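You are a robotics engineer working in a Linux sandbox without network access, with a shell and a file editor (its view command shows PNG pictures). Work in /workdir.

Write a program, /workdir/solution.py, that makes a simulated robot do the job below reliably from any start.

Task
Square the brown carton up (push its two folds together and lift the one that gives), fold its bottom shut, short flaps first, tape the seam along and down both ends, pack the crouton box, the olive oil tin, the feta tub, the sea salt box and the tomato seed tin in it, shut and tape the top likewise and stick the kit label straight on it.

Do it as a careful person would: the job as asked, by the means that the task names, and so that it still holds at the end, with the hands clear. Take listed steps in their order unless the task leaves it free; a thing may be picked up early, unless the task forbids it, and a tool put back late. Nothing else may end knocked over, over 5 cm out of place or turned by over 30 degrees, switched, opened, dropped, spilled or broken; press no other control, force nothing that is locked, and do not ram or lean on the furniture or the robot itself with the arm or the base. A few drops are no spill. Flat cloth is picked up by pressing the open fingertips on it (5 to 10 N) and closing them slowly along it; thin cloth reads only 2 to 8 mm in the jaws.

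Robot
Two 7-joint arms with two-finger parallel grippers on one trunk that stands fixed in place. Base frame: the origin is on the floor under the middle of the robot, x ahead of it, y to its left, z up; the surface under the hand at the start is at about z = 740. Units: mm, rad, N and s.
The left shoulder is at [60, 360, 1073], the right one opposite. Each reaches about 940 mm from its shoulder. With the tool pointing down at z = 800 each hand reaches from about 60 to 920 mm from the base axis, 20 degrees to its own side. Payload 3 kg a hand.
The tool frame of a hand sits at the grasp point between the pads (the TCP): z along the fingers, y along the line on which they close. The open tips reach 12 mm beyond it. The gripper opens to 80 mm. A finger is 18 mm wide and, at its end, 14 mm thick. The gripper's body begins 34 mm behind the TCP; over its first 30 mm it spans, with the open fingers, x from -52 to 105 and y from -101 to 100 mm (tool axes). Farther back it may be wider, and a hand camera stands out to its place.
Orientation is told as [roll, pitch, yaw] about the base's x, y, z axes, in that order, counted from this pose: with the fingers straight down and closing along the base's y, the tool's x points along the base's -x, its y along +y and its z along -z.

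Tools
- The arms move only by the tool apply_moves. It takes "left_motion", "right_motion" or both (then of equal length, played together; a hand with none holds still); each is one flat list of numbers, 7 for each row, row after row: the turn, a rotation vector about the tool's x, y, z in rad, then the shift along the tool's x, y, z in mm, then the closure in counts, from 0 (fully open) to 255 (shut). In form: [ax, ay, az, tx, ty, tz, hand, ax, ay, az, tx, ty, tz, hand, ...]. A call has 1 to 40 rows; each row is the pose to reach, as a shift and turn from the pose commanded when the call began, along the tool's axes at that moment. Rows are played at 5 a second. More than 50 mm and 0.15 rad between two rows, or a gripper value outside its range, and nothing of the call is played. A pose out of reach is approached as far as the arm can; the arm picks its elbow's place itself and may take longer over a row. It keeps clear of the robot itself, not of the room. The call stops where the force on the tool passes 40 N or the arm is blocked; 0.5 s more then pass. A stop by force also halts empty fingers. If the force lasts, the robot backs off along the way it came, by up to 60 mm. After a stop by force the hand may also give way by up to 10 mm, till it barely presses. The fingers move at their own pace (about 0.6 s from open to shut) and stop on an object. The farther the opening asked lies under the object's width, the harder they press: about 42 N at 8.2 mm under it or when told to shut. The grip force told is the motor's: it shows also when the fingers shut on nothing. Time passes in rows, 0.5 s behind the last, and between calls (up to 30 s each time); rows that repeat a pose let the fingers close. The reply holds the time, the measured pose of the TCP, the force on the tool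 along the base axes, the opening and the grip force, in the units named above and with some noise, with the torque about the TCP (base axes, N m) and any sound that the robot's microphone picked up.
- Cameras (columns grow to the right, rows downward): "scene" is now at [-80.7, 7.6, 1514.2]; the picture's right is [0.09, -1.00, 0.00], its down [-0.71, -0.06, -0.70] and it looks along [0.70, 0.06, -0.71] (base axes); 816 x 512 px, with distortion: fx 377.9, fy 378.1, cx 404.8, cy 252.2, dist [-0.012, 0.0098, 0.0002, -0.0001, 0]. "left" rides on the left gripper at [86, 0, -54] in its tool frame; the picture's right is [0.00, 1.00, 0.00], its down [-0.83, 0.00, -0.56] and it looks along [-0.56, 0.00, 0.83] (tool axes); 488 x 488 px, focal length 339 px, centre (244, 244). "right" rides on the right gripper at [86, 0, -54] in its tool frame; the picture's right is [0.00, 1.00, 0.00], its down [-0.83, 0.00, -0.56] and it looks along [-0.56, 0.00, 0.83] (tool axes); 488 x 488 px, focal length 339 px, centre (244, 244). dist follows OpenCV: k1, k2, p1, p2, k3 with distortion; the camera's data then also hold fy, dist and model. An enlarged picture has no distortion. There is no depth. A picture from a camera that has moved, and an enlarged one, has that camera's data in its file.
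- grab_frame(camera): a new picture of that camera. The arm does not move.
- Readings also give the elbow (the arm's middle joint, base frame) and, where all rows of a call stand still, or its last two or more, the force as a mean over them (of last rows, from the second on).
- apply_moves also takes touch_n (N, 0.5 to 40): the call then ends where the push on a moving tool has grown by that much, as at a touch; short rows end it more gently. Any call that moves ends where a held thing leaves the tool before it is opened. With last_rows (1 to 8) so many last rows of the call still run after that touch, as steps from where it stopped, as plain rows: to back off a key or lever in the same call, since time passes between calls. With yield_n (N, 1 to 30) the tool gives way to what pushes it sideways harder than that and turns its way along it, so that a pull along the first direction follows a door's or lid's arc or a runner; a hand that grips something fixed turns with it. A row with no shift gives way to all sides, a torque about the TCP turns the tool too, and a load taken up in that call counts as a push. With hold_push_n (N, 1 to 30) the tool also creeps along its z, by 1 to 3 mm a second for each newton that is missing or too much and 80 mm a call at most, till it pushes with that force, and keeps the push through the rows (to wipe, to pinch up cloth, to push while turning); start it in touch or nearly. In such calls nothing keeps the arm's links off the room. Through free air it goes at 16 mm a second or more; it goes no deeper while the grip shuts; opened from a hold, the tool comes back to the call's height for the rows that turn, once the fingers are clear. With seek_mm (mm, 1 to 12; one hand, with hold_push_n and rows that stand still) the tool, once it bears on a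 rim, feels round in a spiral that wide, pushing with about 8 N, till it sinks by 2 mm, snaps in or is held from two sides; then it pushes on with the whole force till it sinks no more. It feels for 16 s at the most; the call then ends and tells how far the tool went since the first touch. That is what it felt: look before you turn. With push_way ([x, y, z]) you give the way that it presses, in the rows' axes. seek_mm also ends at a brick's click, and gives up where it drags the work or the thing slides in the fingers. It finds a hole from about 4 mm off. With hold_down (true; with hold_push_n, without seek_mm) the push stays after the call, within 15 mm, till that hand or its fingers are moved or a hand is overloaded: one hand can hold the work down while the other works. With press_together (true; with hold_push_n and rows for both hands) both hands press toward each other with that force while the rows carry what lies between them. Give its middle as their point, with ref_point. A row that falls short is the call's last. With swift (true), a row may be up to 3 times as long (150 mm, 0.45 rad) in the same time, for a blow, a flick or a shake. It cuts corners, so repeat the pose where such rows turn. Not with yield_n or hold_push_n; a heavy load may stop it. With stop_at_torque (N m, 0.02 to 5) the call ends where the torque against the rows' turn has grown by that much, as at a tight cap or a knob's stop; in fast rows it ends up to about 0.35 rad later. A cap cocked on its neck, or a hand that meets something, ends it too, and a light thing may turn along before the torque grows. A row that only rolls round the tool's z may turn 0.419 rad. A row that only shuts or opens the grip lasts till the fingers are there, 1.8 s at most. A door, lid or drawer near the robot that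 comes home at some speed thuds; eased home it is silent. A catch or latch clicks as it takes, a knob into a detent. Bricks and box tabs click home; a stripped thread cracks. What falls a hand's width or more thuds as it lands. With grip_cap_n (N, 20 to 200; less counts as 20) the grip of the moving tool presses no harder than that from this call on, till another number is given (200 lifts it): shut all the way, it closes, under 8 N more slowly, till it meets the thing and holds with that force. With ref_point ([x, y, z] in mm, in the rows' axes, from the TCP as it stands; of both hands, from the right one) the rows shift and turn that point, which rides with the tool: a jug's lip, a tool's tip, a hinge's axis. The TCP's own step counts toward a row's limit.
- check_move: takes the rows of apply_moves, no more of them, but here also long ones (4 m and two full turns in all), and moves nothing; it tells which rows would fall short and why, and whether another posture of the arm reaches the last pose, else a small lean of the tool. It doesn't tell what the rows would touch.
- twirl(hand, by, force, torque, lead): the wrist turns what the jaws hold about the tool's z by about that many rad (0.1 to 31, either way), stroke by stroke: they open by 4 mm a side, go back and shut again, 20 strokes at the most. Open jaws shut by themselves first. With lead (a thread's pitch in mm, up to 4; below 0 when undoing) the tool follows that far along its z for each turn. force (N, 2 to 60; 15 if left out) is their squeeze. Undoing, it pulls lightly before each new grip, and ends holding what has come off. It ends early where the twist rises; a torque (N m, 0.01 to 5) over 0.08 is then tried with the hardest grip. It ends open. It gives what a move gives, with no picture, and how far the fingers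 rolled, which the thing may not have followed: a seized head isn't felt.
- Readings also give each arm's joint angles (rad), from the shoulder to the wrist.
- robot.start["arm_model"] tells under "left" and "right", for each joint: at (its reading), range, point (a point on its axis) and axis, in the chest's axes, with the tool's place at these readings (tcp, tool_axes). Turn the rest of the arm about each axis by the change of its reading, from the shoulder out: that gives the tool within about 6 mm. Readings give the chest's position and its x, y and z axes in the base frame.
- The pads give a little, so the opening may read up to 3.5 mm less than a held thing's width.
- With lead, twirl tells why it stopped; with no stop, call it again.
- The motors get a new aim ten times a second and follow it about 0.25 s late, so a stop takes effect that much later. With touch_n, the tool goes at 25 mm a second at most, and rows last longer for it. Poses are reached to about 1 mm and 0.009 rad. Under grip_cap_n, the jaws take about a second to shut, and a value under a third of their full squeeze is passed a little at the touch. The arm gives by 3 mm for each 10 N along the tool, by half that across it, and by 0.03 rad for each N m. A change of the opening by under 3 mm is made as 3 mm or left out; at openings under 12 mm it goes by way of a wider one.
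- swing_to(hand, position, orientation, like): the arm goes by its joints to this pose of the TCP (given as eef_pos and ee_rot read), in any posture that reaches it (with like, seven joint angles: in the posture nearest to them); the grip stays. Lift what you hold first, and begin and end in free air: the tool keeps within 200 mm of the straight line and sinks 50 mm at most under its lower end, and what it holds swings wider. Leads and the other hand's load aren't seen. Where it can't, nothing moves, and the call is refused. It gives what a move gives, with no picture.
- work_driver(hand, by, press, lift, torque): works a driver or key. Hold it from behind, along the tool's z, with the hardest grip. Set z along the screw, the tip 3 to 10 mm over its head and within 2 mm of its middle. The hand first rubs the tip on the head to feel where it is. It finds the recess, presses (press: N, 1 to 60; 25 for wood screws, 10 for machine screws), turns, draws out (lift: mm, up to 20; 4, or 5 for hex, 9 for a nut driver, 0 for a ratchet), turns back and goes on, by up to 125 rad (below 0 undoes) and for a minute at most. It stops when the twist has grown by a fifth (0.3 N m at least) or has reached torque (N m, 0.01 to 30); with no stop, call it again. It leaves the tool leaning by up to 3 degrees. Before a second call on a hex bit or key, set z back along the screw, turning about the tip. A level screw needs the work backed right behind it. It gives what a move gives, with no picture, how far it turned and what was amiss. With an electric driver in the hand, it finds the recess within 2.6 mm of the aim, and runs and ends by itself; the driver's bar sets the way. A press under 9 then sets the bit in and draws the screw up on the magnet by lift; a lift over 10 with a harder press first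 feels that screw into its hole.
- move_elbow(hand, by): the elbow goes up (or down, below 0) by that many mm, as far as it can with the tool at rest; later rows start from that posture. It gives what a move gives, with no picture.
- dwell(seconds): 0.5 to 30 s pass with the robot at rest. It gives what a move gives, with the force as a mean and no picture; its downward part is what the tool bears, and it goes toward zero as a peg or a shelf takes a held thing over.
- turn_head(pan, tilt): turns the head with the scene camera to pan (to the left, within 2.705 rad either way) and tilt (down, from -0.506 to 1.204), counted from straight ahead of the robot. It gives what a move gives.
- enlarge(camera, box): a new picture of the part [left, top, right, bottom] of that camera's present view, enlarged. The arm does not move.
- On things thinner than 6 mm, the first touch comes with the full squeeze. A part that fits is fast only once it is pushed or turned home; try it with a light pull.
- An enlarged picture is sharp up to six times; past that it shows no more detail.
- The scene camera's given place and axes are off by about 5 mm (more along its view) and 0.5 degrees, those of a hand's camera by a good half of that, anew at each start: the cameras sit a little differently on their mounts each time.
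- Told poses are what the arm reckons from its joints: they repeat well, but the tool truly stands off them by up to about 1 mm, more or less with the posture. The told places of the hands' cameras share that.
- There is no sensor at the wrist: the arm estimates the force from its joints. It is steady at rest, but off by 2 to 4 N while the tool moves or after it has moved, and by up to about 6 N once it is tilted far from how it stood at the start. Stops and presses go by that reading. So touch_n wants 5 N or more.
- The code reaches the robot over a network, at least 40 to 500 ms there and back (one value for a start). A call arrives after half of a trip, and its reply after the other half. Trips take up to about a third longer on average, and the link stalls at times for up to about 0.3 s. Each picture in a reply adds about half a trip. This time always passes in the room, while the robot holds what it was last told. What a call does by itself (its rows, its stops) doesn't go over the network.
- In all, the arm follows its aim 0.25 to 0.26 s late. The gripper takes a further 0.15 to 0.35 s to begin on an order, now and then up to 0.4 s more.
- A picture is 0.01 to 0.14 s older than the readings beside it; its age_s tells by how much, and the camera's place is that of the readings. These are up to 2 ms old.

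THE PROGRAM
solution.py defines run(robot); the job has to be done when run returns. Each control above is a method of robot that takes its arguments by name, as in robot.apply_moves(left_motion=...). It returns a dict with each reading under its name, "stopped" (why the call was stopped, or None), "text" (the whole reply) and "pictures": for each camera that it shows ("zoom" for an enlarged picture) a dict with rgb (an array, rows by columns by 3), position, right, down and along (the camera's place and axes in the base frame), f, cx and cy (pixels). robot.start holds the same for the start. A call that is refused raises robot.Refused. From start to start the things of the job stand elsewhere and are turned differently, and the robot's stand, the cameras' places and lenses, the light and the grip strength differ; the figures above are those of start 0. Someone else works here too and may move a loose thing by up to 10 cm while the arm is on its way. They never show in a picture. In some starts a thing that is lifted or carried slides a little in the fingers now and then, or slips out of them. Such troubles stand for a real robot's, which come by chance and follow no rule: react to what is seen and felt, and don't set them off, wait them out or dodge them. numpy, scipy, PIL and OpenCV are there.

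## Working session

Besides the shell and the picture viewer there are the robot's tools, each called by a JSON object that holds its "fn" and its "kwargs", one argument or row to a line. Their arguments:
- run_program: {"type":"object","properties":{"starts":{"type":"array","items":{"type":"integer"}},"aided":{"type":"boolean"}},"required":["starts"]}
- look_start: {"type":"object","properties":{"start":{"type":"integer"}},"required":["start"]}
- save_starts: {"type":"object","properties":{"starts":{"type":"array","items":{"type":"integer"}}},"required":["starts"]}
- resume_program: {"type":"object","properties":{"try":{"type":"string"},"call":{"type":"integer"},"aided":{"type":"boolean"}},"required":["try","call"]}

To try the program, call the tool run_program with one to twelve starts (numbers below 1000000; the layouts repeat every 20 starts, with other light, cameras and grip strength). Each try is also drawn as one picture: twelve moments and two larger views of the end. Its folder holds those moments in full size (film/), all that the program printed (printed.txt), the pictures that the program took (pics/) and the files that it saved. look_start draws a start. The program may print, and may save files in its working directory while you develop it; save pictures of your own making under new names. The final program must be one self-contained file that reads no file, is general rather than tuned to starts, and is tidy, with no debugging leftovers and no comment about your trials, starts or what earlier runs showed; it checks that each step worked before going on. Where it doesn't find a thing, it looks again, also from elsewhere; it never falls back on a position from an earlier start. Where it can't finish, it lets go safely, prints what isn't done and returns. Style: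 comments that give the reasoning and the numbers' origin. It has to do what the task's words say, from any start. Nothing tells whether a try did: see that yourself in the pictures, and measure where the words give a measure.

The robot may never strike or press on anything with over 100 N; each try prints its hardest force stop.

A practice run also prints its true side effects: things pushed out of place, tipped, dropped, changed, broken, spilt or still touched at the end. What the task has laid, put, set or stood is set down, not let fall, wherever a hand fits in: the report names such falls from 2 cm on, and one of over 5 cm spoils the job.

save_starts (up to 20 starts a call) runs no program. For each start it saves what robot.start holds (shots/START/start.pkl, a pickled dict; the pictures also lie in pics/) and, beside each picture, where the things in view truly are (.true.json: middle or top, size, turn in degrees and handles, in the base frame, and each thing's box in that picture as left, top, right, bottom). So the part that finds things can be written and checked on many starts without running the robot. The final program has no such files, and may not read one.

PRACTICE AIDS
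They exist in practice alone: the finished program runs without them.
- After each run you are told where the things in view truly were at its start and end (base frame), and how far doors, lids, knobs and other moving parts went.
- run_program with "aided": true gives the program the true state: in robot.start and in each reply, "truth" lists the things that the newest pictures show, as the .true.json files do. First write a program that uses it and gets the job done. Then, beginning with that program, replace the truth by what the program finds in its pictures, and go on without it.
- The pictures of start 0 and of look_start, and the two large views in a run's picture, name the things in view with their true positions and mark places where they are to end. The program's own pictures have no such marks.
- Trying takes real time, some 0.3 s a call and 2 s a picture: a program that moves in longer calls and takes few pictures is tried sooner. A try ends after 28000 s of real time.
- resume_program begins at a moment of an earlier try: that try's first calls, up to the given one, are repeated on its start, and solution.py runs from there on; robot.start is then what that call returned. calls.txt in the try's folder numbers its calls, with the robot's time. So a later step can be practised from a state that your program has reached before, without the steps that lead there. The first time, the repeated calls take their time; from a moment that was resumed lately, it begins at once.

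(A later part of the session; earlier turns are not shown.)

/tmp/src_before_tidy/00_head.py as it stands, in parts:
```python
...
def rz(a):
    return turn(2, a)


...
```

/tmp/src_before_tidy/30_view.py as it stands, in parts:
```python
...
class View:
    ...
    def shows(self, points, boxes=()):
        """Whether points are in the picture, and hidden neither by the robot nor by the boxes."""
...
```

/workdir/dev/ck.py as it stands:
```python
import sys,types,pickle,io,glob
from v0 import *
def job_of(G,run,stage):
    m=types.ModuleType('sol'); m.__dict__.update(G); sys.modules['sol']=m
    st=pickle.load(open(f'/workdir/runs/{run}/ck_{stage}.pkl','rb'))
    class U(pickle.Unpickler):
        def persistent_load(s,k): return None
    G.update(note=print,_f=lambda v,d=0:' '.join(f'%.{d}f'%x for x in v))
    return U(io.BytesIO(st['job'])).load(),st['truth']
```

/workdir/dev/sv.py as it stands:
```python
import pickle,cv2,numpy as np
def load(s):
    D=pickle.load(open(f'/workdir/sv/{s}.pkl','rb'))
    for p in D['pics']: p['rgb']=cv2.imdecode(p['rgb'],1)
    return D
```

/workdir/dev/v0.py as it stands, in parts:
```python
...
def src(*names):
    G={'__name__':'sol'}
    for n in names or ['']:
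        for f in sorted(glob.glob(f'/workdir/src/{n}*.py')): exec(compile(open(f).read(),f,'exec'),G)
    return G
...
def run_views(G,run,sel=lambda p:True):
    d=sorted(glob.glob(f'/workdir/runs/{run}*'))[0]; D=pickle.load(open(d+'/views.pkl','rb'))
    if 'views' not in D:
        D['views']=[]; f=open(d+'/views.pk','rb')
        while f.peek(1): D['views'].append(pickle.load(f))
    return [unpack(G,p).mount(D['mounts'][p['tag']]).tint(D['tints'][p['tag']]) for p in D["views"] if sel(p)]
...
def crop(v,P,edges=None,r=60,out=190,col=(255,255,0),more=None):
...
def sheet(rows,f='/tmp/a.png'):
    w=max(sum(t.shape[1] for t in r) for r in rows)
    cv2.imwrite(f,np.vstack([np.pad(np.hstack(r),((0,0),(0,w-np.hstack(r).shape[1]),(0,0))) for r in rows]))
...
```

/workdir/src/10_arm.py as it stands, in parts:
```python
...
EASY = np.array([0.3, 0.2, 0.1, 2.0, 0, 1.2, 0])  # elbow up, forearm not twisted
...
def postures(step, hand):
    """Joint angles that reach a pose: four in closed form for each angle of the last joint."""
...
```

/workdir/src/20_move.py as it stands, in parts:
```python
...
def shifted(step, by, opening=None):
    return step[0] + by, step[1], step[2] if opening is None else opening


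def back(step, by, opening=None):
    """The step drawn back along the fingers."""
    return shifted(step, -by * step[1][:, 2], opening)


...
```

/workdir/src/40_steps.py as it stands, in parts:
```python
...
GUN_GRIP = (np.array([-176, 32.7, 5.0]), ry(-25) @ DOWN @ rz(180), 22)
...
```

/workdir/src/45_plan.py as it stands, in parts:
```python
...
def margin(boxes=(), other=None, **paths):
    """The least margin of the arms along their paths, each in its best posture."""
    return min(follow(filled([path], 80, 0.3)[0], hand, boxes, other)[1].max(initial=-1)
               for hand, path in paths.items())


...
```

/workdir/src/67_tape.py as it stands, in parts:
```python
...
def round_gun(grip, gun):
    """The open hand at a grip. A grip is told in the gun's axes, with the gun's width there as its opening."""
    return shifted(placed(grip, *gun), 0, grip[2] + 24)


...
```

```bash
cd /workdir && cat > dev/gl.sh <<'E'
#!/bin/bash
# notes of the gun's recovery in a run
sed -n '/##### tape_bottom/,$p' runs/$1/log.txt | grep "^# \|STOP\|thud" | sed -E 's/<attempt//g; s/l:[-0-9 ]+F[-0-9 ]+o[0-9]+//; s/np.float64//g' | cut -c1-${2:-190}
E
chmod +x dev/gl.sh; for s in 0 5 12 1; do echo "== $s"; dev/gl.sh 106_start$s | tail -${N:-22}; done
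```

```text
== 0
# gun 585 -286 769 0 0 0 true [583.0, -286.0, 769.0] 0.0 0
# AGAIN both no posture of the right arm fits ['both:2962', '_trip:2951', 'go:1856', 'travel:529']
# AGAIN both no posture of the right arm fits ['both:2962', '_trip:2951', 'go:1856', 'travel:529']
# AGAIN both no posture of the right arm fits ['both:2962', '_trip:2951', 'go:1856', 'travel:529']
# #### drop
173 _take<withdraw<tape t302.4  r:539 -305 1124 F 0 1 0 o0 heard: thud
# gun 558 -345 769 0 0 20 true [558.0, -346.0, 769.0] 21.0 0
# #### home -1 -1 0 1.0 0
# carton 590 5 26.6 -0.4 50 46 87 88 False q0.62 TRUE C 512 -36 876 y-63 t90 bbf=46 btf=2 bw=90 fbf=51 lbf=87 lw=90 rbf=87 rw=90
# gun 585 -286 769 0 0 0 true [584.0, -287.0, 769.0] 1.0 0
# AGAIN both no posture of the right arm fits ['both:2962', '_trip:2951', 'go:1856', 'travel:529']
# AGAIN both no posture of the right arm fits ['both:2962', '_trip:2951', 'go:1856', 'travel:529']
# AGAIN both no posture of the right arm fits ['both:2962', '_trip:2951', 'go:1856', 'travel:529']
# AGAIN both no posture of the right arm fits ['both:2962', '_trip:2951', 'go:1856', 'travel:529']
# AGAIN both no posture of the right arm fits ['both:2962', '_trip:2951', 'go:1856', 'travel:529']
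# FAILED in tape_bottom call 232 Unfinished('no posture of the right arm fits') ['attempt:1837', 'tape:2964', 'attempt:1841']
== 5
# gun 630 -268 769 0 0 5 true [630.0, -267.0, 769.0] 5.0 0
# AGAIN both no posture of the right arm fits ['both:2962', '_trip:2951', 'go:1856', 'travel:529']
# AGAIN both no posture of the right arm fits ['both:2962', '_trip:2951', 'go:1856', 'travel:529']
# AGAIN both no posture of the right arm fits ['both:2962', '_trip:2951', 'go:1856', 'travel:529']
# AGAIN both no posture of the right arm fits ['both:2962', '_trip:2951', 'go:1856', 'travel:529']
# AGAIN both no posture of the right arm fits ['both:2962', '_trip:2951', 'go:1856', 'travel:529']
# FAILED in tape_bottom call 150 Unfinished('no posture of the right arm fits') ['attempt:1837', 'tape:2964', 'attempt:1841']
== 12
# AGAIN both no posture of the right arm fits ['both:2962', '_trip:2951', 'go:1856', 'travel:529']
# #### drop
149 _take<withdraw<tape t274.3  r:603 -373 1124 F -1 -1 1 o0 heard: thud, thud, thud, thud
# gun 682 -521 769 0 0 46 true [637.0, -355.0, 1118.0] 2.0 0
# #### home -12 1 349 2.0 0
# carton 590 -15 27.8 -0.5 50 46 88 88 False q0.56 TRUE C 512 -56 876 y-62 t90 bbf=46 btf=3 bw=90 fbf=51 ftf=-1 lbf=87 lw=90 rbf=88 rw=90
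# gun 649 -356 769 0 0 2 true [637.0, -355.0, 1118.0] 2.0 0
# AGAIN both no posture of the right arm fits ['both:2962', '_trip:2951', 'go:1856', 'travel:529']
# AGAIN both no posture of the right arm fits ['both:2962', '_trip:2951', 'go:1856', 'travel:529']
# AGAIN both no posture of the right arm fits ['both:2962', '_trip:2951', 'go:1856', 'travel:529']
# #### drop
210 _take<withdraw<tape t375.8  r:603 -376 1124 F -0 -0 1 o0 heard: thud
# gun 596 -441 769 0 0 -4 true [637.0, -355.0, 1118.0] 2.0 0
# #### home -12 1 349 2.0 0
# carton 590 -15 27.9 -0.4 50 46 89 88 False q0.56 TRUE C 512 -56 876 y-62 t90 bbf=46 btf=3 bw=90 fbf=51 ftf=-1 lbf=87 lw=90 rbf=88 rw=90
# gun 649 -356 769 0 0 2 true [637.0, -355.0, 1118.0] 2.0 0
# AGAIN both no posture of the right arm fits ['both:2962', '_trip:2951', 'go:1856', 'travel:529']
# AGAIN both no posture of the right arm fits ['both:2962', '_trip:2951', 'go:1856', 'travel:529']
# AGAIN both no posture of the right arm fits ['both:2962', '_trip:2951', 'go:1856', 'travel:529']
# AGAIN both no posture of the right arm fits ['both:2962', '_trip:2951', 'go:1856', 'travel:529']
# AGAIN both no posture of the right arm fits ['both:2962', '_trip:2951', 'go:1856', 'travel:529']
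# FAILED in tape_bottom call 267 Unfinished('no posture of the right arm fits') ['attempt:1837', 'tape:2964', 'attempt:1841']
== 1
# AGAIN both no posture of the right arm fits ['both:2962', '_trip:2951', 'go:1856', 'travel:529']
# #### drop
169 _take<move<ease<withdraw<tape t330.3  r:419 -305 1037 F 0 -0 -0 o0 heard: thud [tape at 461 -313 769 y-3 t0]
# AGAIN both (right hand): the held thing left the tool ['withdraw:1828', 'ease:487', 'move:448']
# gun 461 -315 769 0 0 -3 true [461.0, -313.0, 769.0] -3.0 0
# #### home 1 0 0 5.0 0
# carton 552 -16 22.5 -0.3 50 47 89 88 False q0.57 TRUE C 471 -50 876 y-67 t90 bbf=47 btf=2 bw=90 fbf=51 lbf=87 lw=90 rbf=88 rw=90
# gun 464 -284 769 0 0 5 true [465.0, -284.0, 769.0] 5.0 0
# AGAIN both no posture of the right arm fits ['both:2962', '_trip:2951', 'go:1856', 'travel:529']
# AGAIN both no posture of the right arm fits ['both:2962', '_trip:2951', 'go:1856', 'travel:529']
# #### drop
231 _take<withdraw<tape t439.8  r:420 -306 1126 F -0 -0 0 o0 heard: thud
# gun 384 -300 765 178 -6 -9 true [384.0, -301.0, 767.0] -10.0 175
# carry gun right 2 [(0, '377 -309 5', set()), (0, '377 -309 5', set()), (24, '377 -309 85', set()), (0, '377 -309 5', set())]
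# AGAIN both out of reach ['both:2963', 'put_gun_back:2458', 'take_gun:2448', 'carry_gun:2392', 'grasp_gun:2318', 'go:1856', 'travel:543', 'move:448']
# gun 384 -300 765 178 -6 -9 true [384.0, -301.0, 767.0] -10.0 175
# carry gun right 2 [(0, '377 -309 5', set()), (0, '377 -309 5', set()), (24, '377 -309 85', set()), (0, '377 -309 5', set())]
# AGAIN both out of reach ['both:2963', 'put_gun_back:2458', 'take_gun:2448', 'carry_gun:2392', 'grasp_gun:2318', 'go:1856', 'travel:543', 'move:448']
# gun 384 -300 765 178 -6 -9 true [384.0, -301.0, 767.0] -10.0 175
# carry gun right 2 [(0, '377 -309 5', set()), (0, '377 -309 5', set()), (24, '377 -309 85', set()), (0, '377 -309 5', set())]
# AGAIN both out of reach ['both:2963', 'put_gun_back:2458', 'take_gun:2448', 'carry_gun:2392', 'grasp_gun:2318', 'go:1856', 'travel:543', 'move:448']
# FAILED in tape_bottom call 266 Unfinished('out of reach') ['attempt:1837', 'tape:2964', 'attempt:1841']
```

```bash
cd /workdir && for s in 2 3 11 4; do echo "== $s"; dev/gl.sh 106_start$s | grep -v "no posture\|^# carton\|^# wall\|^# held" | tail -22; done; grep -n -A14 "carry gun" runs/106_start1/log.txt | head -40 | sed -E 's/<attempt//g; s/l:[-0-9 ]+F[-0-9 ]+o[0-9]+//' | cut -c1-170
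```

```text
== 2
# gun 497 -357 769 0 0 2 true [498.0, -356.0, 769.0] 2.0 0
# #### drop
165 _take<move<ease<withdraw<tape t291.1  r:452 -376 957 F 1 2 -1 o0 heard: thud [tape at 401 -415 767 y67 t174]
# AGAIN both (right hand): the held thing left the tool ['withdraw:1828', 'ease:487', 'move:448']
# gun 393 -415 766 -180 -5 67 true [394.0, -415.0, 767.0] 66.0 174
# carry gun right 2 [(15, '440 -377 42', set()), (15, '440 -377 42', set()), (23, '470 -347 42', set()), (19, '410 -317 -18', set())]
# refit gun q0.55
# gun 459 -371 792 -90 -15 64 true [460.0, -371.0, 794.0] 64.0 90
# carry gun right 3 [(6, '410 -377 22', set()), (6, '410 -377 22', set()), (0, '410 -377 2', set()), (0, '410 -377 2', set())]
# refit gun q0.64
# gun 464 -350 769 0 0 33 true [465.0, -350.0, 769.0] 34.0 0
# #### home 1 1 0 2.0 0
# gun 498 -357 769 0 0 2 true [499.0, -356.0, 769.0] 2.0 0
# #### drop
# AGAIN both (right hand): the held thing left the tool ['withdraw:1827', 'ease:487', 'move:448']
# gun 405 -461 764 179 -3 93 true [406.0, -460.0, 767.0] 93.0 176
# carry gun right 2 [(19, '410 -317 -18', set()), (21, '380 -317 22', set())]
# refit gun q0.56
# FAILED in tape_bottom call 374 Unfinished('cannot find the tape gun') ['attempt:1837', 'tape:2964', 'attempt:1837', 'both:2963', 'put_gun_back:2458', 'take_gun:2445', 'find_again:1887', 's
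== 3
# gun 562 -319 769 0 0 -8 true [562.0, -320.0, 769.0] -8.0 0
# #### drop
184 _take<withdraw<tape t330.5  r:513 -329 1125 F 2 1 1 o0 heard: thud, thud [seed at 289 -512 751 y-83 t0 d67]
# gun 478 -354 769 0 0 38 true [477.0, -355.0, 769.0] 39.0 0
# #### home -1 -1 0 -8.0 0
# gun 562 -319 769 0 0 -8 true [561.0, -320.0, 769.0] -8.0 0
# #### drop
238 _take<move<ease<withdraw<tape t416.1  r:512 -328 932 F 2 2 0 o0 heard: thud [tape at 480 -347 767 y36 t176]
# AGAIN both (right hand): the held thing left the tool ['withdraw:1827', 'ease:487', 'move:448']
# gun 475 -341 766 180 -4 35 true [474.0, -344.0, 767.0] 35.0 176
# carry gun right 2 [(6, '472 -324 12', set()), (6, '472 -324 12', set()), (12, '472 -324 32', set()), (6, '472 -324 -28', set())]
# refit gun q0.62
# FAILED in tape_bottom call 319 Unfinished('cannot find the tape gun') ['attempt:1837', 'tape:2964', 'attempt:1837', 'both:2963', 'put_gun_back:2458', 'take_gun:2445', 'find_again:1887', 's
== 11
# gun 449 -306 769 0 0 2 true [448.0, -306.0, 769.0] 2.0 0
# #### drop
219 _take<move<ease<withdraw<tape t385.8  r:400 -324 1041 F 2 0 0 o0 heard: thud [tape at 478 -297 769 y-23 t0]
# AGAIN both (right hand): the held thing left the tool ['withdraw:1827', 'ease:487', 'move:448']
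# gun 479 -297 769 0 0 -23 true [478.0, -297.0, 769.0] -23.0 0
# #### home 3 1 0 2.0 0
# gun 448 -305 769 0 0 2 true [451.0, -304.0, 769.0] 2.0 0
# #### drop
283 _take<move<ease<withdraw<tape t492.0  r:406 -322 932 F 1 0 0 o0 heard: thud [tape at 397 -326 769 y13 t0]
# AGAIN both (right hand): the held thing left the tool ['withdraw:1827', 'ease:487', 'move:448']
# gun 397 -325 769 0 0 13 true [397.0, -326.0, 769.0] 13.0 0
# AGAIN both out of reach ['both:2963', 'put_gun_back:2458', 'take_gun:2450', 'grasp_gun:2321', 'move:448']
# gun 397 -326 769 0 0 13 true [397.0, -326.0, 769.0] 13.0 0
# AGAIN both out of reach ['both:2963', 'put_gun_back:2458', 'take_gun:2450', 'grasp_gun:2321', 'move:448']
# gun 398 -325 769 0 0 13 true [397.0, -326.0, 769.0] 13.0 0
# AGAIN both out of reach ['both:2963', 'put_gun_back:2458', 'take_gun:2450', 'grasp_gun:2321', 'move:448']
# FAILED in tape_bottom call 319 Unfinished('out of reach') ['attempt:1837', 'tape:2964', 'attempt:1841']
== 4
173 _take<move<ease<withdraw<tape t306.8  r:402 -426 1028 F 1 -0 0 o0 heard: thud [tape at 463 -429 769 y16 t0]
# AGAIN both (right hand): the held thing left the tool ['withdraw:1828', 'ease:487', 'move:448']
# gun 464 -429 769 0 0 15 true [463.0, -429.0, 769.0] 16.0 0
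# #### home -1 1 0 2.0 0
# gun 448 -407 769 0 0 2 true [447.0, -406.0, 769.0] 2.0 0
# #### drop
235 _take<withdraw<tape t401.0  r:402 -426 1028 F 1 1 1 o0 heard: thud [tape at 445 -424 769 y4 t0]
# gun 445 -425 769 0 0 4 true [445.0, -424.0, 769.0] 4.0 0
# #### home -1 -0 0 2.0 0
# gun 448 -407 769 0 0 2 true [447.0, -407.0, 769.0] 2.0 0
# #### drop
299 _take<withdraw<tape t499.8  r:400 -426 1035 F 2 4 0 o0 heard: thud [tape at 449 -437 769 y17 t0]
# gun 449 -437 769 0 0 17 true [449.0, -437.0, 769.0] 17.0 0
# #### home -0 -0 0 2.0 0
# gun 448 -407 769 0 0 2 true [448.0, -407.0, 769.0] 2.0 0
# gun grip 1.3 -0.4 0.0 q0.62
# gun off -0.0 0.4 0.7 | handle -0.4 0.1 0.4 True
# corner -105.0 9.5 F 1 -1 3 T 0.1 0.2 -0.0 | -2 -2 22 4 False
# top -105.0 8.4 F 1 -2 6 T 0.2 0.1 -0.0 | -2 -2 22 4 False
# end 112.0 8.4 F 2 1 8 T 0.3 0.4 -0.2 | 1 0 -1 8 False
# -40 129.5 -56.0 F 2 4 -3 T 0.7 0.3 0.1 | 1 -2 15 0 True
# taped 1.00 1.00 1.00 0.63 0.52 0.37
273:# carry gun right 2 [(0, '377 -309 5', set()), (0, '377 -309 5', set()), (24, '377 -309 85', set()), (0, '377 -309 5', set())]
274-244 swing<travel<go<grasp_gun<carry_gun<take_gun<put_gun_back<both<tape t467.7  r:361 -470 1019 F -1 -0 2 o80
275-refused swing_to it found no way there; nothing moved
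276-245 swing<travel<go<grasp_gun<carry_gun<take_gun<put_gun_back<both<tape t469.8  r:362 -388 952 F 0 -1 0 o80
277-refused swing_to it found no way there; nothing moved
278-refused swing_to it found no way there; nothing moved
279-246 swing<travel<go<grasp_gun<carry_gun<take_gun<put_gun_back<both<tape t471.5  r:359 -361 935 F 1 -0 2 o80
280-refused swing_to it found no way there; nothing moved
281-247 move<ease<swing<travel<go<grasp_gun<carry_gun<take_gun<put_gun_back<both<tape t473.4  r:352 -333 919 F 1 -0 1 o80
282-refused swing_to it found no way there; nothing moved
283-refused swing_to it found no way there; nothing moved
284-248 move<ease<swing<travel<go<grasp_gun<carry_gun<take_gun<put_gun_back<both<tape t475.7  r:342 -302 904 F -0 -0 1 o80
285-refused swing_to it found no way there; nothing moved
286-249 move<ease<swing<travel<go<grasp_gun<carry_gun<take_gun<put_gun_back<both<tape t476.9  r:336 -289 899 F 1 -0 2 o80
287-250 move<travel<go<grasp_gun<carry_gun<take_gun<put_gun_back<both<tape t478.4  r:336 -289 900 F 1 -0 2 o46
--
293:# carry gun right 2 [(0, '377 -309 5', set()), (0, '377 -309 5', set()), (24, '377 -309 85', set()), (0, '377 -309 5', set())]
294-refused swing_to it found no way there; nothing moved
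295-254 swing<travel<go<grasp_gun<carry_gun<take_gun<put_gun_back<both<tape t490.4  r:350 -307 985 F 1 -1 2 o46
296-refused swing_to it found no way there; nothing moved
297-refused swing_to it found no way there; nothing moved
298-255 swing<travel<go<grasp_gun<carry_gun<take_gun<put_gun_back<both<tape t492.1  r:348 -303 961 F 1 -0 2 o46
299-refused swing_to it found no way there; nothing moved
300-256 move<ease<swing<travel<go<grasp_gun<carry_gun<take_gun<put_gun_back<both<tape t494.2  r:344 -294 936 F -0 -1 1 o46
301-refused swing_to it found no way there; nothing moved
302-refused swing_to it found no way there; nothing moved
303-257 move<ease<swing<travel<go<grasp_gun<carry_gun<take_gun<put_gun_back<both<tape t496.4  r:338 -284 913 F 0 0 2 o46
304-refused swing_to it found no way there; nothing moved
305-258 move<ease<swing<travel<go<grasp_gun<carry_gun<take_gun<put_gun_back<both<tape t497.7  r:338 -284 913 F 0 0 2 o46
306-259 move<travel<go<grasp_gun<carry_gun<take_gun<put_gun_back<both<tape t498.7  r:338 -284 913 F 0 0 2 o46
307-# AGAIN both out of reach ['both:2963', 'put_gun_back:2458', 'take_gun:2448', 'carry_gun:2392', 'grasp_gun:2318', 'go:1856', 'travel:543', 'move:448']
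--
312:# carry gun right 2 [(0, '377 -309 5', set()), (0, '377 -309 5', set()), (24, '377 -309 85', set()), (0, '377 -309 5', set())]
313-refused swing_to it found no way there; nothing moved
314-263 swing<travel<go<grasp_gun<carry_gun<take_gun<put_gun_back<both<tape t510.2  r:352 -301 982 F 1 -1 2 o46
315-refused swing_to it found no way there; nothing moved
316-refused swing_to it found no way there; nothing moved
317-264 move<ease<swing<travel<go<grasp_gun<carry_gun<take_gun<put_gun_back<both<tape t512.5  r:344 -292 934 F 0 -0 1 o46
318-refused swing_to it found no way there; nothing moved
319-265 move<ease<swing<travel<go<grasp_gun<carry_gun<take_gun<put_gun_back<both<tape t514.6  r:333 -277 905 F 0 -1 2 o46
```

```bash
cd /workdir && sed -n '/refit gun q0.62/,$p' runs/106_start3/log.txt | sed -E 's/<attempt//g; s/l:[-0-9 ]+F[-0-9 ]+o[0-9]+//; s/<take_gun.*<tape//' | cut -c1-190 | head -34; cat > /tmp/t.py <<'E'
from v0 import *
from ck import job_of
G=src(); globals().update(G)
rows=[]
for run in ('106_start3','106_start2'):
    V=run_views(G,run,lambda p:p['stage']=='tape_bottom')[-16:]; T=V[-1].info['truth']['green tape gun']; print(T,[v.info['call'] for v in V])
    P=np.array(T['centre'],float)
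    rows.append([crop(v,P,None,r=190,out=330) for v in V if v.shows(P[None])[0]][:6])
sheet(rows)
E
./py /tmp/t.py
```

```text
# refit gun q0.62
259 move<grasp_gun<carry_gun t454.7  r:414 -355 795 F 1 0 3 o46
260 move<grasp_gun<carry_gun t456.7  r:416 -354 766 F 1 0 3 o46
261 move<jaws<grasp_gun<carry_gun t458.6  r:416 -354 766 F 1 -1 3 o22
262 move<nudge<grasp_gun<carry_gun t460.0  r:416 -354 794 F 1 0 -3 o22 [tape INr -50 -18 13 41 -1 -6 y34 t173]
263 move<nudge<grasp_gun<carry_gun t461.6  r:416 -355 876 F 1 0 -3 o22 [tape INr -47 -17 27 37 -0 -15 y34 t156 d18]
264 move<ease<lift<carry_gun t462.9  r:416 -355 941 F 1 1 -3 o22
265 swing<travel<go<carry_gun t464.5  r:448 -328 963 F 1 -0 -2 o22
266 swing<travel<go<carry_gun t466.2  r:508 -319 978 F -0 -0 0 o22
267 move<travel<go<carry_gun t467.2  r:508 -320 978 F 1 -0 0 o22
268 move<carry_gun t469.3  r:506 -320 878 F 3 0 1 o22
269 move<carry_gun t471.4  r:507 -319 847 F 1 0 2 o22
270 move<jaws<let_go<carry_gun t473.6  r:507 -319 848 F 1 -0 4 o70 [tape at 540 -287 812 y40 t90]
271 move<ease<carry_gun t477.4  r:511 -334 905 F 0 -0 2 o70 [tape at 545 -286 817 y42 t90 d7]
272 move<ease<carry_gun t479.1  r:511 -334 996 F 1 -0 2 o70
273 move<ease<lift<find_again t480.1  r:511 -334 1030 F 0 -0 1 o70
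274 swing<travel<go<find_again t481.0  r:511 -334 1030 F -0 -0 2 o70
275 move<travel<go<find_again t482.0  r:511 -334 1030 F 0 -0 1 o70
276 swing<travel<go<find_again t483.6  r:460 -445 1066 F 1 0 0 o70
277 swing<travel<go<find_again t485.2  r:380 -540 1100 F 0 1 1 o70
278 move<travel<go<find_again t486.8  r:380 -540 1100 F 0 0 1 o80
279 scene<overview<find_again 
280 scene<overview<find_again 
281 scene<overview<find_again 
282 hand<find_again 
283 hand<find_again 
284 swing<travel<go<search<find_again t496.4  r:380 -540 1100 F 0 -0 1 o80
285 move<travel<go<search<find_again t497.4  r:381 -540 1100 F 1 0 1 o80
286 swing<travel<go<search<find_again t499.2  r:450 -520 1020 F 0 -1 4 o80
287 move<travel<go<search<find_again t500.2  r:450 -520 1020 F 1 -0 3 o80
288 hand<search<find_again 
289 hand<search<find_again 
290 swing<travel<go<search<find_again t512.9  r:450 -520 1020 F 1 0 2 o80
291 move<travel<go<search<find_again t514.6  r:450 -520 1020 F 1 0 2 o80
{'name': 'green tape gun', 'centre': [545.0, -286.0, 817.0], 'size': [307.0, 125.0, 58.0], 'yaw': 42.0, 'tilt': 90, 'foot_top_z': [694.0, 940.0], 'handles': [[488.0, -337.0, 873.0]]} [258, 279, 280, 281, 282, 283, 288, 289, 294, 295, 302, 303, 310, 311, 318, 319]
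{'name': 'green tape gun', 'centre': [486.0, -281.0, 817.0], 'size': [307.0, 125.0, 58.0], 'yaw': 30.0, 'tilt': 90, 'foot_top_z': [694.0, 940.0], 'handles': [[420.0, -320.0, 873.0]]} [311, 333, 334, 335, 336, 337, 342, 343, 348, 349, 357, 358, 365, 366, 373, 374]
```

View /tmp/a.png

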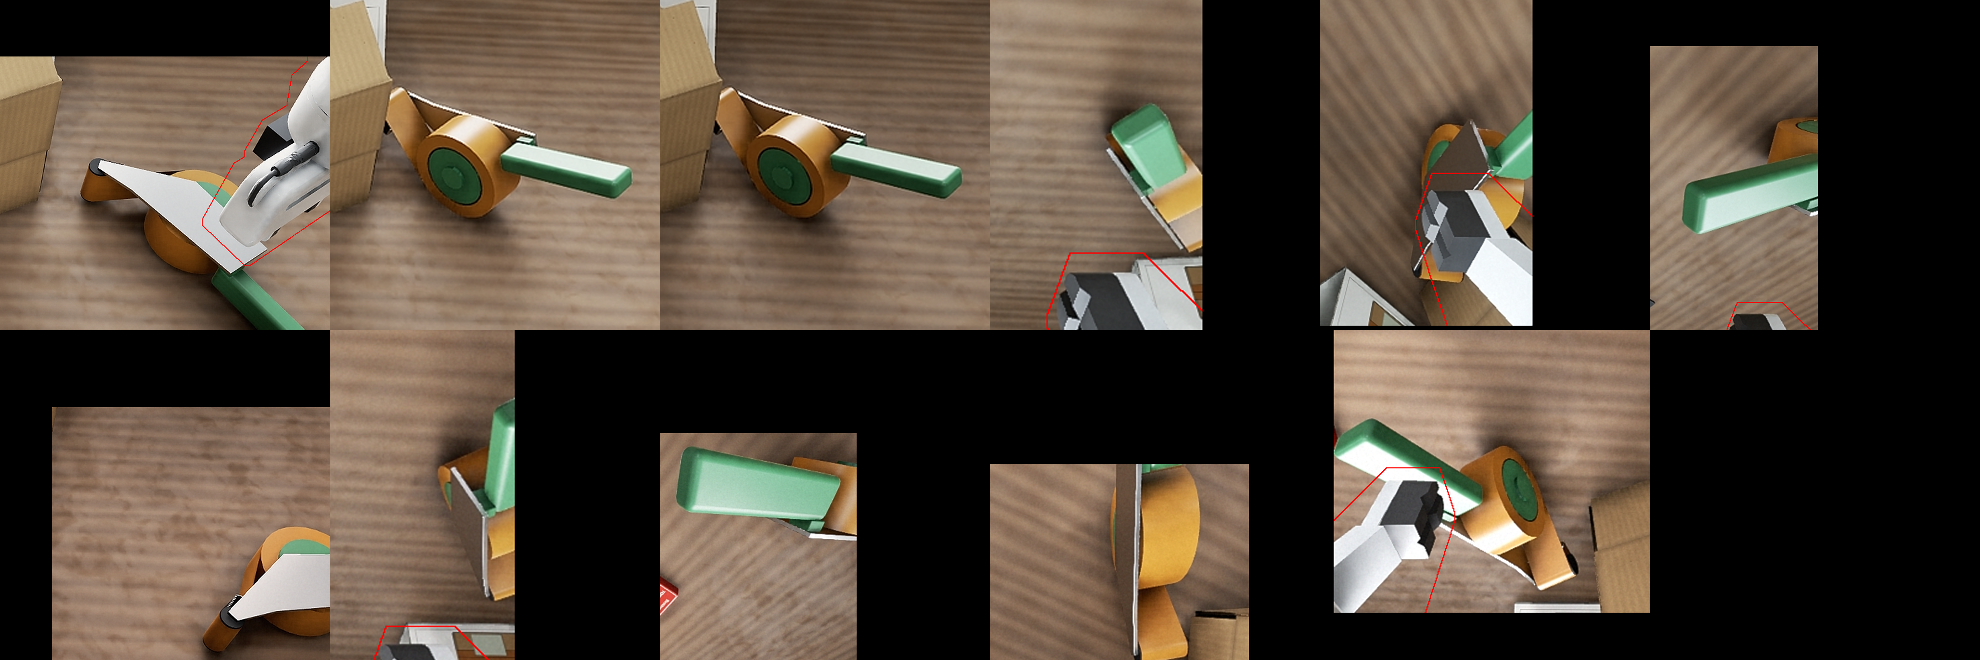

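```bash
cd /workdir && sed -n '/gun 397 -325 769/,$p' runs/106_start11/log.txt | sed -E 's/<attempt//g; s/l:[-0-9 ]+F[-0-9 ]+o[0-9]+//; s/<take_gun.*<tape//' | cut -c1-150 | head -16; grep -n "STOP" runs/106_start11/log.txt | sed -E 's/<attempt//g; s/l:[-0-9 ]+F[-0-9 ]+o[0-9]+//' | cut -c1-260; cat > /tmp/t.py <<'E'
from v0 import *
from ck import job_of
G=src(); globals().update(G)
for x,y,yaw in ((397,-326,13),(420,-326,13),(448,-306,2),(445,-424,4)):
    F=rz(yaw); gun=(np.array([x,y,769])-F@(-141.5,49.5,0),F); st=round_gun(GUN_GRIP,gun)
    for s in (shifted(back(st,70),60*Z),back(st,70),back(st,30),st):
        q=postures(s,'right')
        print(x,np.round(s[0]),len(q), (q[(q-EASY).__pow__(2).sum(1).argmin()].round(2), q[:,3].min().round(2)) if len(q) else '')
    print('margin',margin((),right=[shifted(back(st,70),60*Z),back(st,70),st]))
E
./py /tmp/t.py; grep -n -A14 "^def margin" src/45_plan.py;  grep -n -A14 "^def easiest" src/*.py
```

```text
# gun 397 -325 769 0 0 13 true [397.0, -326.0, 769.0] 13.0 0
300 swing<travel<go<grasp_gun t518.4  r:452 -570 1071 F 0 -1 -2 o80
301 swing<travel<go<grasp_gun t520.1  r:472 -468 1002 F 0 -0 -1 o80
302 swing<travel<go<grasp_gun t521.9  r:338 -355 898 F 1 0 0 o80
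303 move<travel<go<grasp_gun t522.9  r:339 -356 898 F 2 -0 -0 o46
304 hand<look<gun_is_there<grasp_gun 
305 move<grasp_gun t524.7  r:339 -357 850 F 1 -0 0 o46
# AGAIN both out of reach ['both:2963', 'put_gun_back:2458', 'take_gun:2450', 'grasp_gun:2321', 'move:448']
306 withdraw<tape t526.8  r:339 -357 850 F 1 -0 0 o46
307 move<ease<withdraw<tape t529.5  r:326 -359 897 F 2 0 -0 o46
308 move<ease<withdraw<tape t531.3  r:327 -359 1011 F -0 1 0 o46
# gun 397 -326 769 0 0 13 true [397.0, -326.0, 769.0] 13.0 0
309 swing<travel<go<grasp_gun t533.0  r:339 -356 898 F 1 -1 0 o46
310 move<travel<go<grasp_gun t534.1  r:338 -357 897 F 1 -0 -0 o46
311 hand<look<gun_is_there<grasp_gun 
312 move<grasp_gun t535.8  r:339 -357 849 F 0 1 1 o46
128:118 move<unhook<fold_flaps<shut t207.6  r:506 -150 940 F 2 2 2 o4 STOP stopped in row 1 (left hand): the force on the tool passed its limit at 60 N (the readings are from after the  [brown at 454 -57 876 y-66 t90 d4]
397 [ 338. -357.  897.] 84 (array([ 0.56, -0.39, -0.23,  3.03,  1.99, -0.14,  1.22]), np.float64(2.85))
397 [ 338. -357.  837.] 115 (array([-0.07, -0.09,  0.21,  2.9 ,  2.64,  0.12,  0.42]), np.float64(2.86))
397 [ 355. -353.  801.] 156 (array([ 0.38,  0.1 , -0.28,  2.81,  2.77,  0.22,  0.26]), np.float64(2.8))
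397 [ 367. -350.  774.] 186 (array([ 0.52,  0.24, -0.39,  2.77,  2.75,  0.3 ,  0.34]), np.float64(2.75))
margin 0.09939156849761988
420 [ 361. -357.  897.] 122 (array([ 0.42, -0.34, -0.09,  3.03,  1.73, -0.07,  1.5 ]), np.float64(2.78))
420 [ 361. -357.  837.] 150 (array([-0.02, -0.03,  0.14,  2.82,  2.63,  0.1 ,  0.42]), np.float64(2.79))
420 [ 378. -353.  801.] 186 (array([ 0.4 ,  0.14, -0.28,  2.75,  2.71,  0.2 ,  0.34]), np.float64(2.73))
420 [ 390. -350.  774.] 180 (array([ 0.54,  0.28, -0.39,  2.7 ,  2.69,  0.28,  0.42]), np.float64(2.68))
margin 0.18194289167214128
448 [ 385. -325.  897.] 112 (array([-0.  , -0.22, -0.22,  2.91, -1.89, -0.07, -1.5 ]), np.float64(2.71))
448 [ 385. -325.  837.] 172 (array([-0.49,  0.04,  0.52,  2.72, -2.86,  0.05, -0.3 ]), np.float64(2.72))
448 [ 401. -324.  801.] 172 (array([-0.36,  0.2 ,  0.36,  2.66, -2.82,  0.16, -0.38]), np.float64(2.66))
448 [ 414. -324.  774.] 166 (array([-0.45,  0.33,  0.42,  2.62, -2.77,  0.23, -0.5 ]), np.float64(2.61))
margin 0.01758805707267186
445 [ 382. -445.  897.] 182 (array([ 0.04, -0.27, -0.06,  2.98,  1.52,  0.02,  1.54]), np.float64(2.66))
445 [ 382. -445.  837.] 197 (array([-0.19,  0.02,  0.07,  2.77,  2.35,  0.11,  0.62]), np.float64(2.68))
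445 [ 399. -444.  801.] 188 (array([ 0.32,  0.2 , -0.43,  2.7 ,  2.43,  0.23,  0.58]), np.float64(2.61))
445 [ 412. -443.  774.] 172 (array([ 0.34,  0.32, -0.44,  2.64,  2.46,  0.3 ,  0.58]), np.float64(2.56))
margin 0.2608216230854201
26:def margin(boxes=(), other=None, **paths):
27-    """The least margin of the arms along their paths, each in its best posture."""
28-    return min(follow(filled([path], 80, 0.3)[0], hand, boxes, other)[1].max(initial=-1)
29-               for hand, path in paths.items())
30-
31-
32-def erecting_margin(flat, tube):
33-    """Opening the tube and standing it on end are one long way; on the whole of it a joint may get to its limit."""
34-    way = erecting(flat, tube)
35-    return min(margin(**pair(way[:4])), margin(**pair(way[4:])), margin(**pair(way)) + 0.15)
36-
37-
38-def taping_margin(c):
39-    """The margin of the arms in taping. It is least where they cross, as the tape goes down the left end."""
40-    run = [placed(GUN_GRIP, *c.gun(*way)) for way in TAPE_WAY]
src/55_goods.py:23:def easiest(hand, options, blocks):
src/55_goods.py-24-    """Of several paths, the one with most room for the hand and most freedom for the arm."""
src/55_goods.py-25-    def worth(path):
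src/55_goods.py-26-        freedom = margin(blocks, **{hand: [shifted(path[0], 70 * Z)] + path})
src/55_goods.py-27-        return min(gap_to(blocks, *path), 14) + np.interp(freedom, (-1, 0, 0.4), (-150, 0, 10))
src/55_goods.py-28-
src/55_goods.py-29-    return max(options, key=worth)
src/55_goods.py-30-
src/55_goods.py-31-
src/55_goods.py-32-def draw_out(job, name):
src/55_goods.py-33-    """Slide one of the goods to where the hand has room to grasp it. If it is hemmed in, a neighbour goes first."""
src/55_goods.py-34-    def slid(*without):
src/55_goods.py-35-        """Where it would go without these things, and whether it could be grasped there."""
src/55_goods.py-36-        goal = job.round_about(name, *without).for_good(box, hand, job.clutter, sliding=True)
src/55_goods.py-37-        return goal, graspable(goal, job.blocks(name, *without))
```

```bash
cd /workdir && grep -h "tape at.* d[0-9][0-9]" runs/0[789]*/log.txt | grep -v "tape<\|<tape" | sed -E 's/<attempt//g; s/ l:.*\[tape/ [tape/' | cut -c1-140 | head; for f in runs/0[789]*/log.txt; do sed -n '/##### tape_bottom/,/tape INr/p' $f | grep -H --label=$f "tape at.* d[0-9][0-9]" | sed -E 's/<attempt//g; s/ l:.*\[tape/ [tape/' | cut -c1-160; done | head; sed -n 112,124p runs/106_start11/log.txt | sed -E 's/<attempt//g' | cut -c1-220; sed -n 125,134p runs/106_start11/log.txt | sed -E 's/<attempt//g' | cut -c1-330; cat src/65_shut.py
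```

```text
103 move<travel<go<come_to_carton<fold_flaps<shut t182.6 l:377 99 1081 F 1 0 1 o24 r:610 -192 1088 F 1 1 -0 o80
104 swing<travel<go<come_to_carton<fold_flaps<shut t184.6 l:378 99 1081 F -0 0 2 o24 r:568 -213 1056 F 1 2 0 o80
105 swing<travel<go<come_to_carton<fold_flaps<shut t186.6 l:378 99 1081 F -0 -1 2 o24 r:536 -215 1054 F 2 1 1 o80
106 swing<travel<go<come_to_carton<fold_flaps<shut t188.6 l:378 99 1081 F -0 -1 1 o24 r:526 -214 1081 F 1 2 3 o80
107 move<travel<go<come_to_carton<fold_flaps<shut t189.6 l:378 99 1081 F -0 -1 1 o24 r:525 -214 1080 F 1 2 3 o24
108 hand<see_carton<come_to_carton<fold_flaps<shut 
109 hand<see_carton<come_to_carton<fold_flaps<shut 
110 scene<see_carton<come_to_carton<fold_flaps<shut 
# carton 530 -21 25.1 -0.6 -1 1 1 -1 False q0.60 TRUE C 450 -57 876 y-65 t90 bw=90 lw=90 rw=90
111 move<jaws<fold_flaps<shut t191.3 l:378 99 1081 F -0 -1 1 o24 r:525 -214 1080 F 2 2 3 o24
112 move<fold_flaps<shut t193.1 l:377 100 971 F 0 0 2 o24 r:525 -214 970 F 1 2 3 o24
113 move<fold_flaps<shut t195.8 l:402 48 969 F -2 6 3 o24 r:502 -164 970 F 3 -3 5 o24
114 move<jaws<fold_flaps<shut t197.8 l:402 49 969 F -2 6 3 o7 r:502 -164 970 F 3 -3 5 o8
115 move<fold_flaps<shut t201.3 l:407 37 942 F 0 2 10 o7 r:498 -152 943 F 2 -0 11 o8
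116 move<jaws<fold_flaps<shut t203.2 l:407 37 941 F -2 3 9 o3 r:497 -152 943 F 2 -0 11 o3
117 move<fold_flaps<shut t206.2 l:415 41 939 F -2 2 13 o3 r:505 -149 940 F 2 -2 7 o4
118 move<unhook<fold_flaps<shut t207.6 l:415 40 942 F -3 2 11 o13 r:506 -150 940 F 2 2 2 o4 STOP stopped in row 1 (left hand): the force on the tool passed its limit at 60 N (the readings are from after the  [brown at 454 -57 876 y-66 t90 d4]
# AGAIN shut stopped in row 1 (left hand): the force on the tool passed its limit at 60 N (the readings ['shut:2279', 'fold_flaps:2252', 'unhook:2241', 'move:448']
119 withdraw t209.7 l:416 40 941 F -0 2 4 o7 r:505 -150 940 F -0 2 3 o4
120 move<jaws<let_go<withdraw t211.4 l:416 40 941 F 0 2 5 o8 r:506 -149 942 F -1 2 12 o16
121 move<ease<withdraw t213.6 l:416 39 941 F 0 -1 5 o8 r:523 -172 970 F 0 3 2 o18
122 move<ease<withdraw t215.7 l:416 40 941 F 0 0 5 o8 r:520 -173 1102 F 0 4 1 o18
123 move<ease<withdraw t217.9 l:411 68 970 F 1 0 -0 o14 r:520 -173 1102 F 0 3 2 o18 [brown at 445 -32 905 y-64 t100 d39]


# ---------------------------------------------------------------------------------------------
# Folding the flaps

def fold_flaps(job):
    """Fold the short flaps, then the long ones over them.

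    A long flap jams on the short ones' side edges unless these are right down, and all spring back.
    So each hand holds a short flap down with one finger while its jaws bend the near long flap over.
    """
    arms, c = job.arms, job.come_to_carton(lambda c: {h: c.folding(SIDE[h]) for h in HANDS})

    def both(*pose, **more):
        return [c.straddle(SIDE[h], *pose, **more) for h in HANDS]

    def edge(hand, opening, roll, **more):
        return c.straddle(SIDE[hand], 89.5, 22.5, opening, roll, **more)

    def unhook(hand):
        """The inner finger is wedged between the two flaps. Drawn upward, it would take the carton along."""
        step = edge(hand, 14, 38)
        arms.move(rest=3, **{hand: [step, shifted(step, 4 * SIDE[hand] * step[1][:, 1])]})
        arms.move(5, **{hand: [edge(hand, 14, 38, up=8, out=14)]})

    arms.jaws(rest=0, cap=200, left=24, right=24)
    arms.move(25, **pair([both(0, 35, 24, gap=35)]))
    arms.move(**pair([both(0, 35, 24, gap=6)] + [both(a, 35, 24) for a in range(0, 26, 5)]))
    arms.jaws(left=7, right=7)
    arms.move(**pair([both(a, np.interp(a, (25, 70, 89.5), (35, 19, 22.5)), 7) for a in np.linspace(30, 89.5, 13)]))
    arms.jaws(left=0, right=0)
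    arms.move(**pair([both(89.5, 22.5, 0, roll) for roll in np.linspace(0, 38, 11)]))
    # The long flap now holds the short ones. The left hand takes it higher up and bends it further.
    unhook('left')
    arms.move(left=[edge('left', 22, 37, up=20, out=14), edge('left', 22, 36, up=42)])
    arms.jaws(left=0)
    unhook('right')
    arms.move(right=[edge('right', 22, 37, up=25, out=50)])
    arms.move(left=[shifted(edge('left', 0, roll, up=42), -1.5 * Z) for roll in (40, 45, 50, 55)])
    # The right hand takes the flap over, shuts it, and pins the carton down against the next push.
    c.flaps[:] = 54, 0, 88, 88
    arms.nudge(25, right=c.frame @ (0, -20, 70))
    job.go(right=[shifted(c.push(-1, 53, 30), 75 * Z), c.push(-1, 53), c.push(-1, 90)])
    arms.move(25, right=[c.push(-1, 53, 25)])
    arms.move(right=[c.push(-1, 53, gap) for gap in (8, 4, 0)])
    arms.jaws(left=22)
    arms.move(left=[edge('left', 22, 54, up=42, out=50)])
    arms.move(right=[c.push(-1, a) for a in range(55, 91, 5)] + [c.push(-1, 90, gap) for gap in (-3, -6)])
    c.flaps[0] = 90
    arms.nudge(25, left=c.frame @ (0, 20, 70))
    job.go(left=[shifted(c.push(1, 0, 20), 70 * Z), c.push(1, 0), c.push(1, 90)])
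    arms.move(25, left=[c.push(1, 0, 20)])
    arms.move(left=[c.push(1, 0, 6)] + [c.push(1, a) for a in range(0, 91, 5)] + [c.push(1, 90, -3)])
    arms.move(**pair([[c.push(SIDE[h], a) for h in HANDS] for a in range(88, 29, -5)]))
    arms.move(25, **{h: [shifted(c.push(SIDE[h], 30, 15), c.frame @ (0, SIDE[h] * 40, 80))] for h in HANDS})


def shut(job):
    """Creased to 90 degrees, the long flaps spring back half way; that keeps the short ones down."""
    for _ in range(3):
        fold_flaps(job)
        flaps = job.look_at_carton(job.carton.with_flaps(CREASED), (7, 4, 1, 7)).flaps
        if flaps[:2].min() > 30 and flaps[2:].min() > 70:
            return
    raise Unfinished('the flaps do not stay folded')
```

```bash
cd /workdir && grep -H "passed its limit" runs/0[89]*/log.txt runs/1*/log.txt | grep STOP | sed -E 's#runs/##; s#/log.txt##; s/<attempt//g; s/ t[0-9.]+ l:.*\((left|right) hand\).*limit at ([0-9]+) N.*/ \1 \2/' | cut -c1-120 | tail -40; ls -d runs/0[89]*/log.txt runs/1*/log.txt | wc -l
```

```text
082_start24:340 move<turn_upright left 44
082_start24:409 move<turn_upright left 43
082_start26:683 move<jaws<take_label<lay_label<stick_label left 45
082_start28:707 move<jaws<take_label<lay_label<stick_label left 40
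084_start23:395 move<jaws<pick<put_in<pack left 68
084_start50:362 move<drag<draw_out<pick<set_aside<clear_for<turn_upright left 40
098_start53:307 move<press<drag<drag_gun<take_gun<put_gun_back<tape right 40
099_start43:31 move<press<drag<draw_out<pick<set_aside<clear_for<make_room<square_up left 40
099_start43:665 move<jaws<take_label<lay_label<stick_label left 43
102_start24:531 move<press<drag<draw_out<pick<put_in<pack<g left 40
102_start24:543 move<press<drag<draw_out<pick<put_in<pack<g left 42
102_start24:556 move<press<drag<draw_out<pick<put_in<pack<g left 43
102_start24:567 move<press<drag<draw_out<pick<put_in<pack<g left 40
102_start24:581 move<press<drag<draw_out<pick<put_in<pack<g left 40
106_start11:118 move<unhook<fold_flaps<shut left 60
72
```

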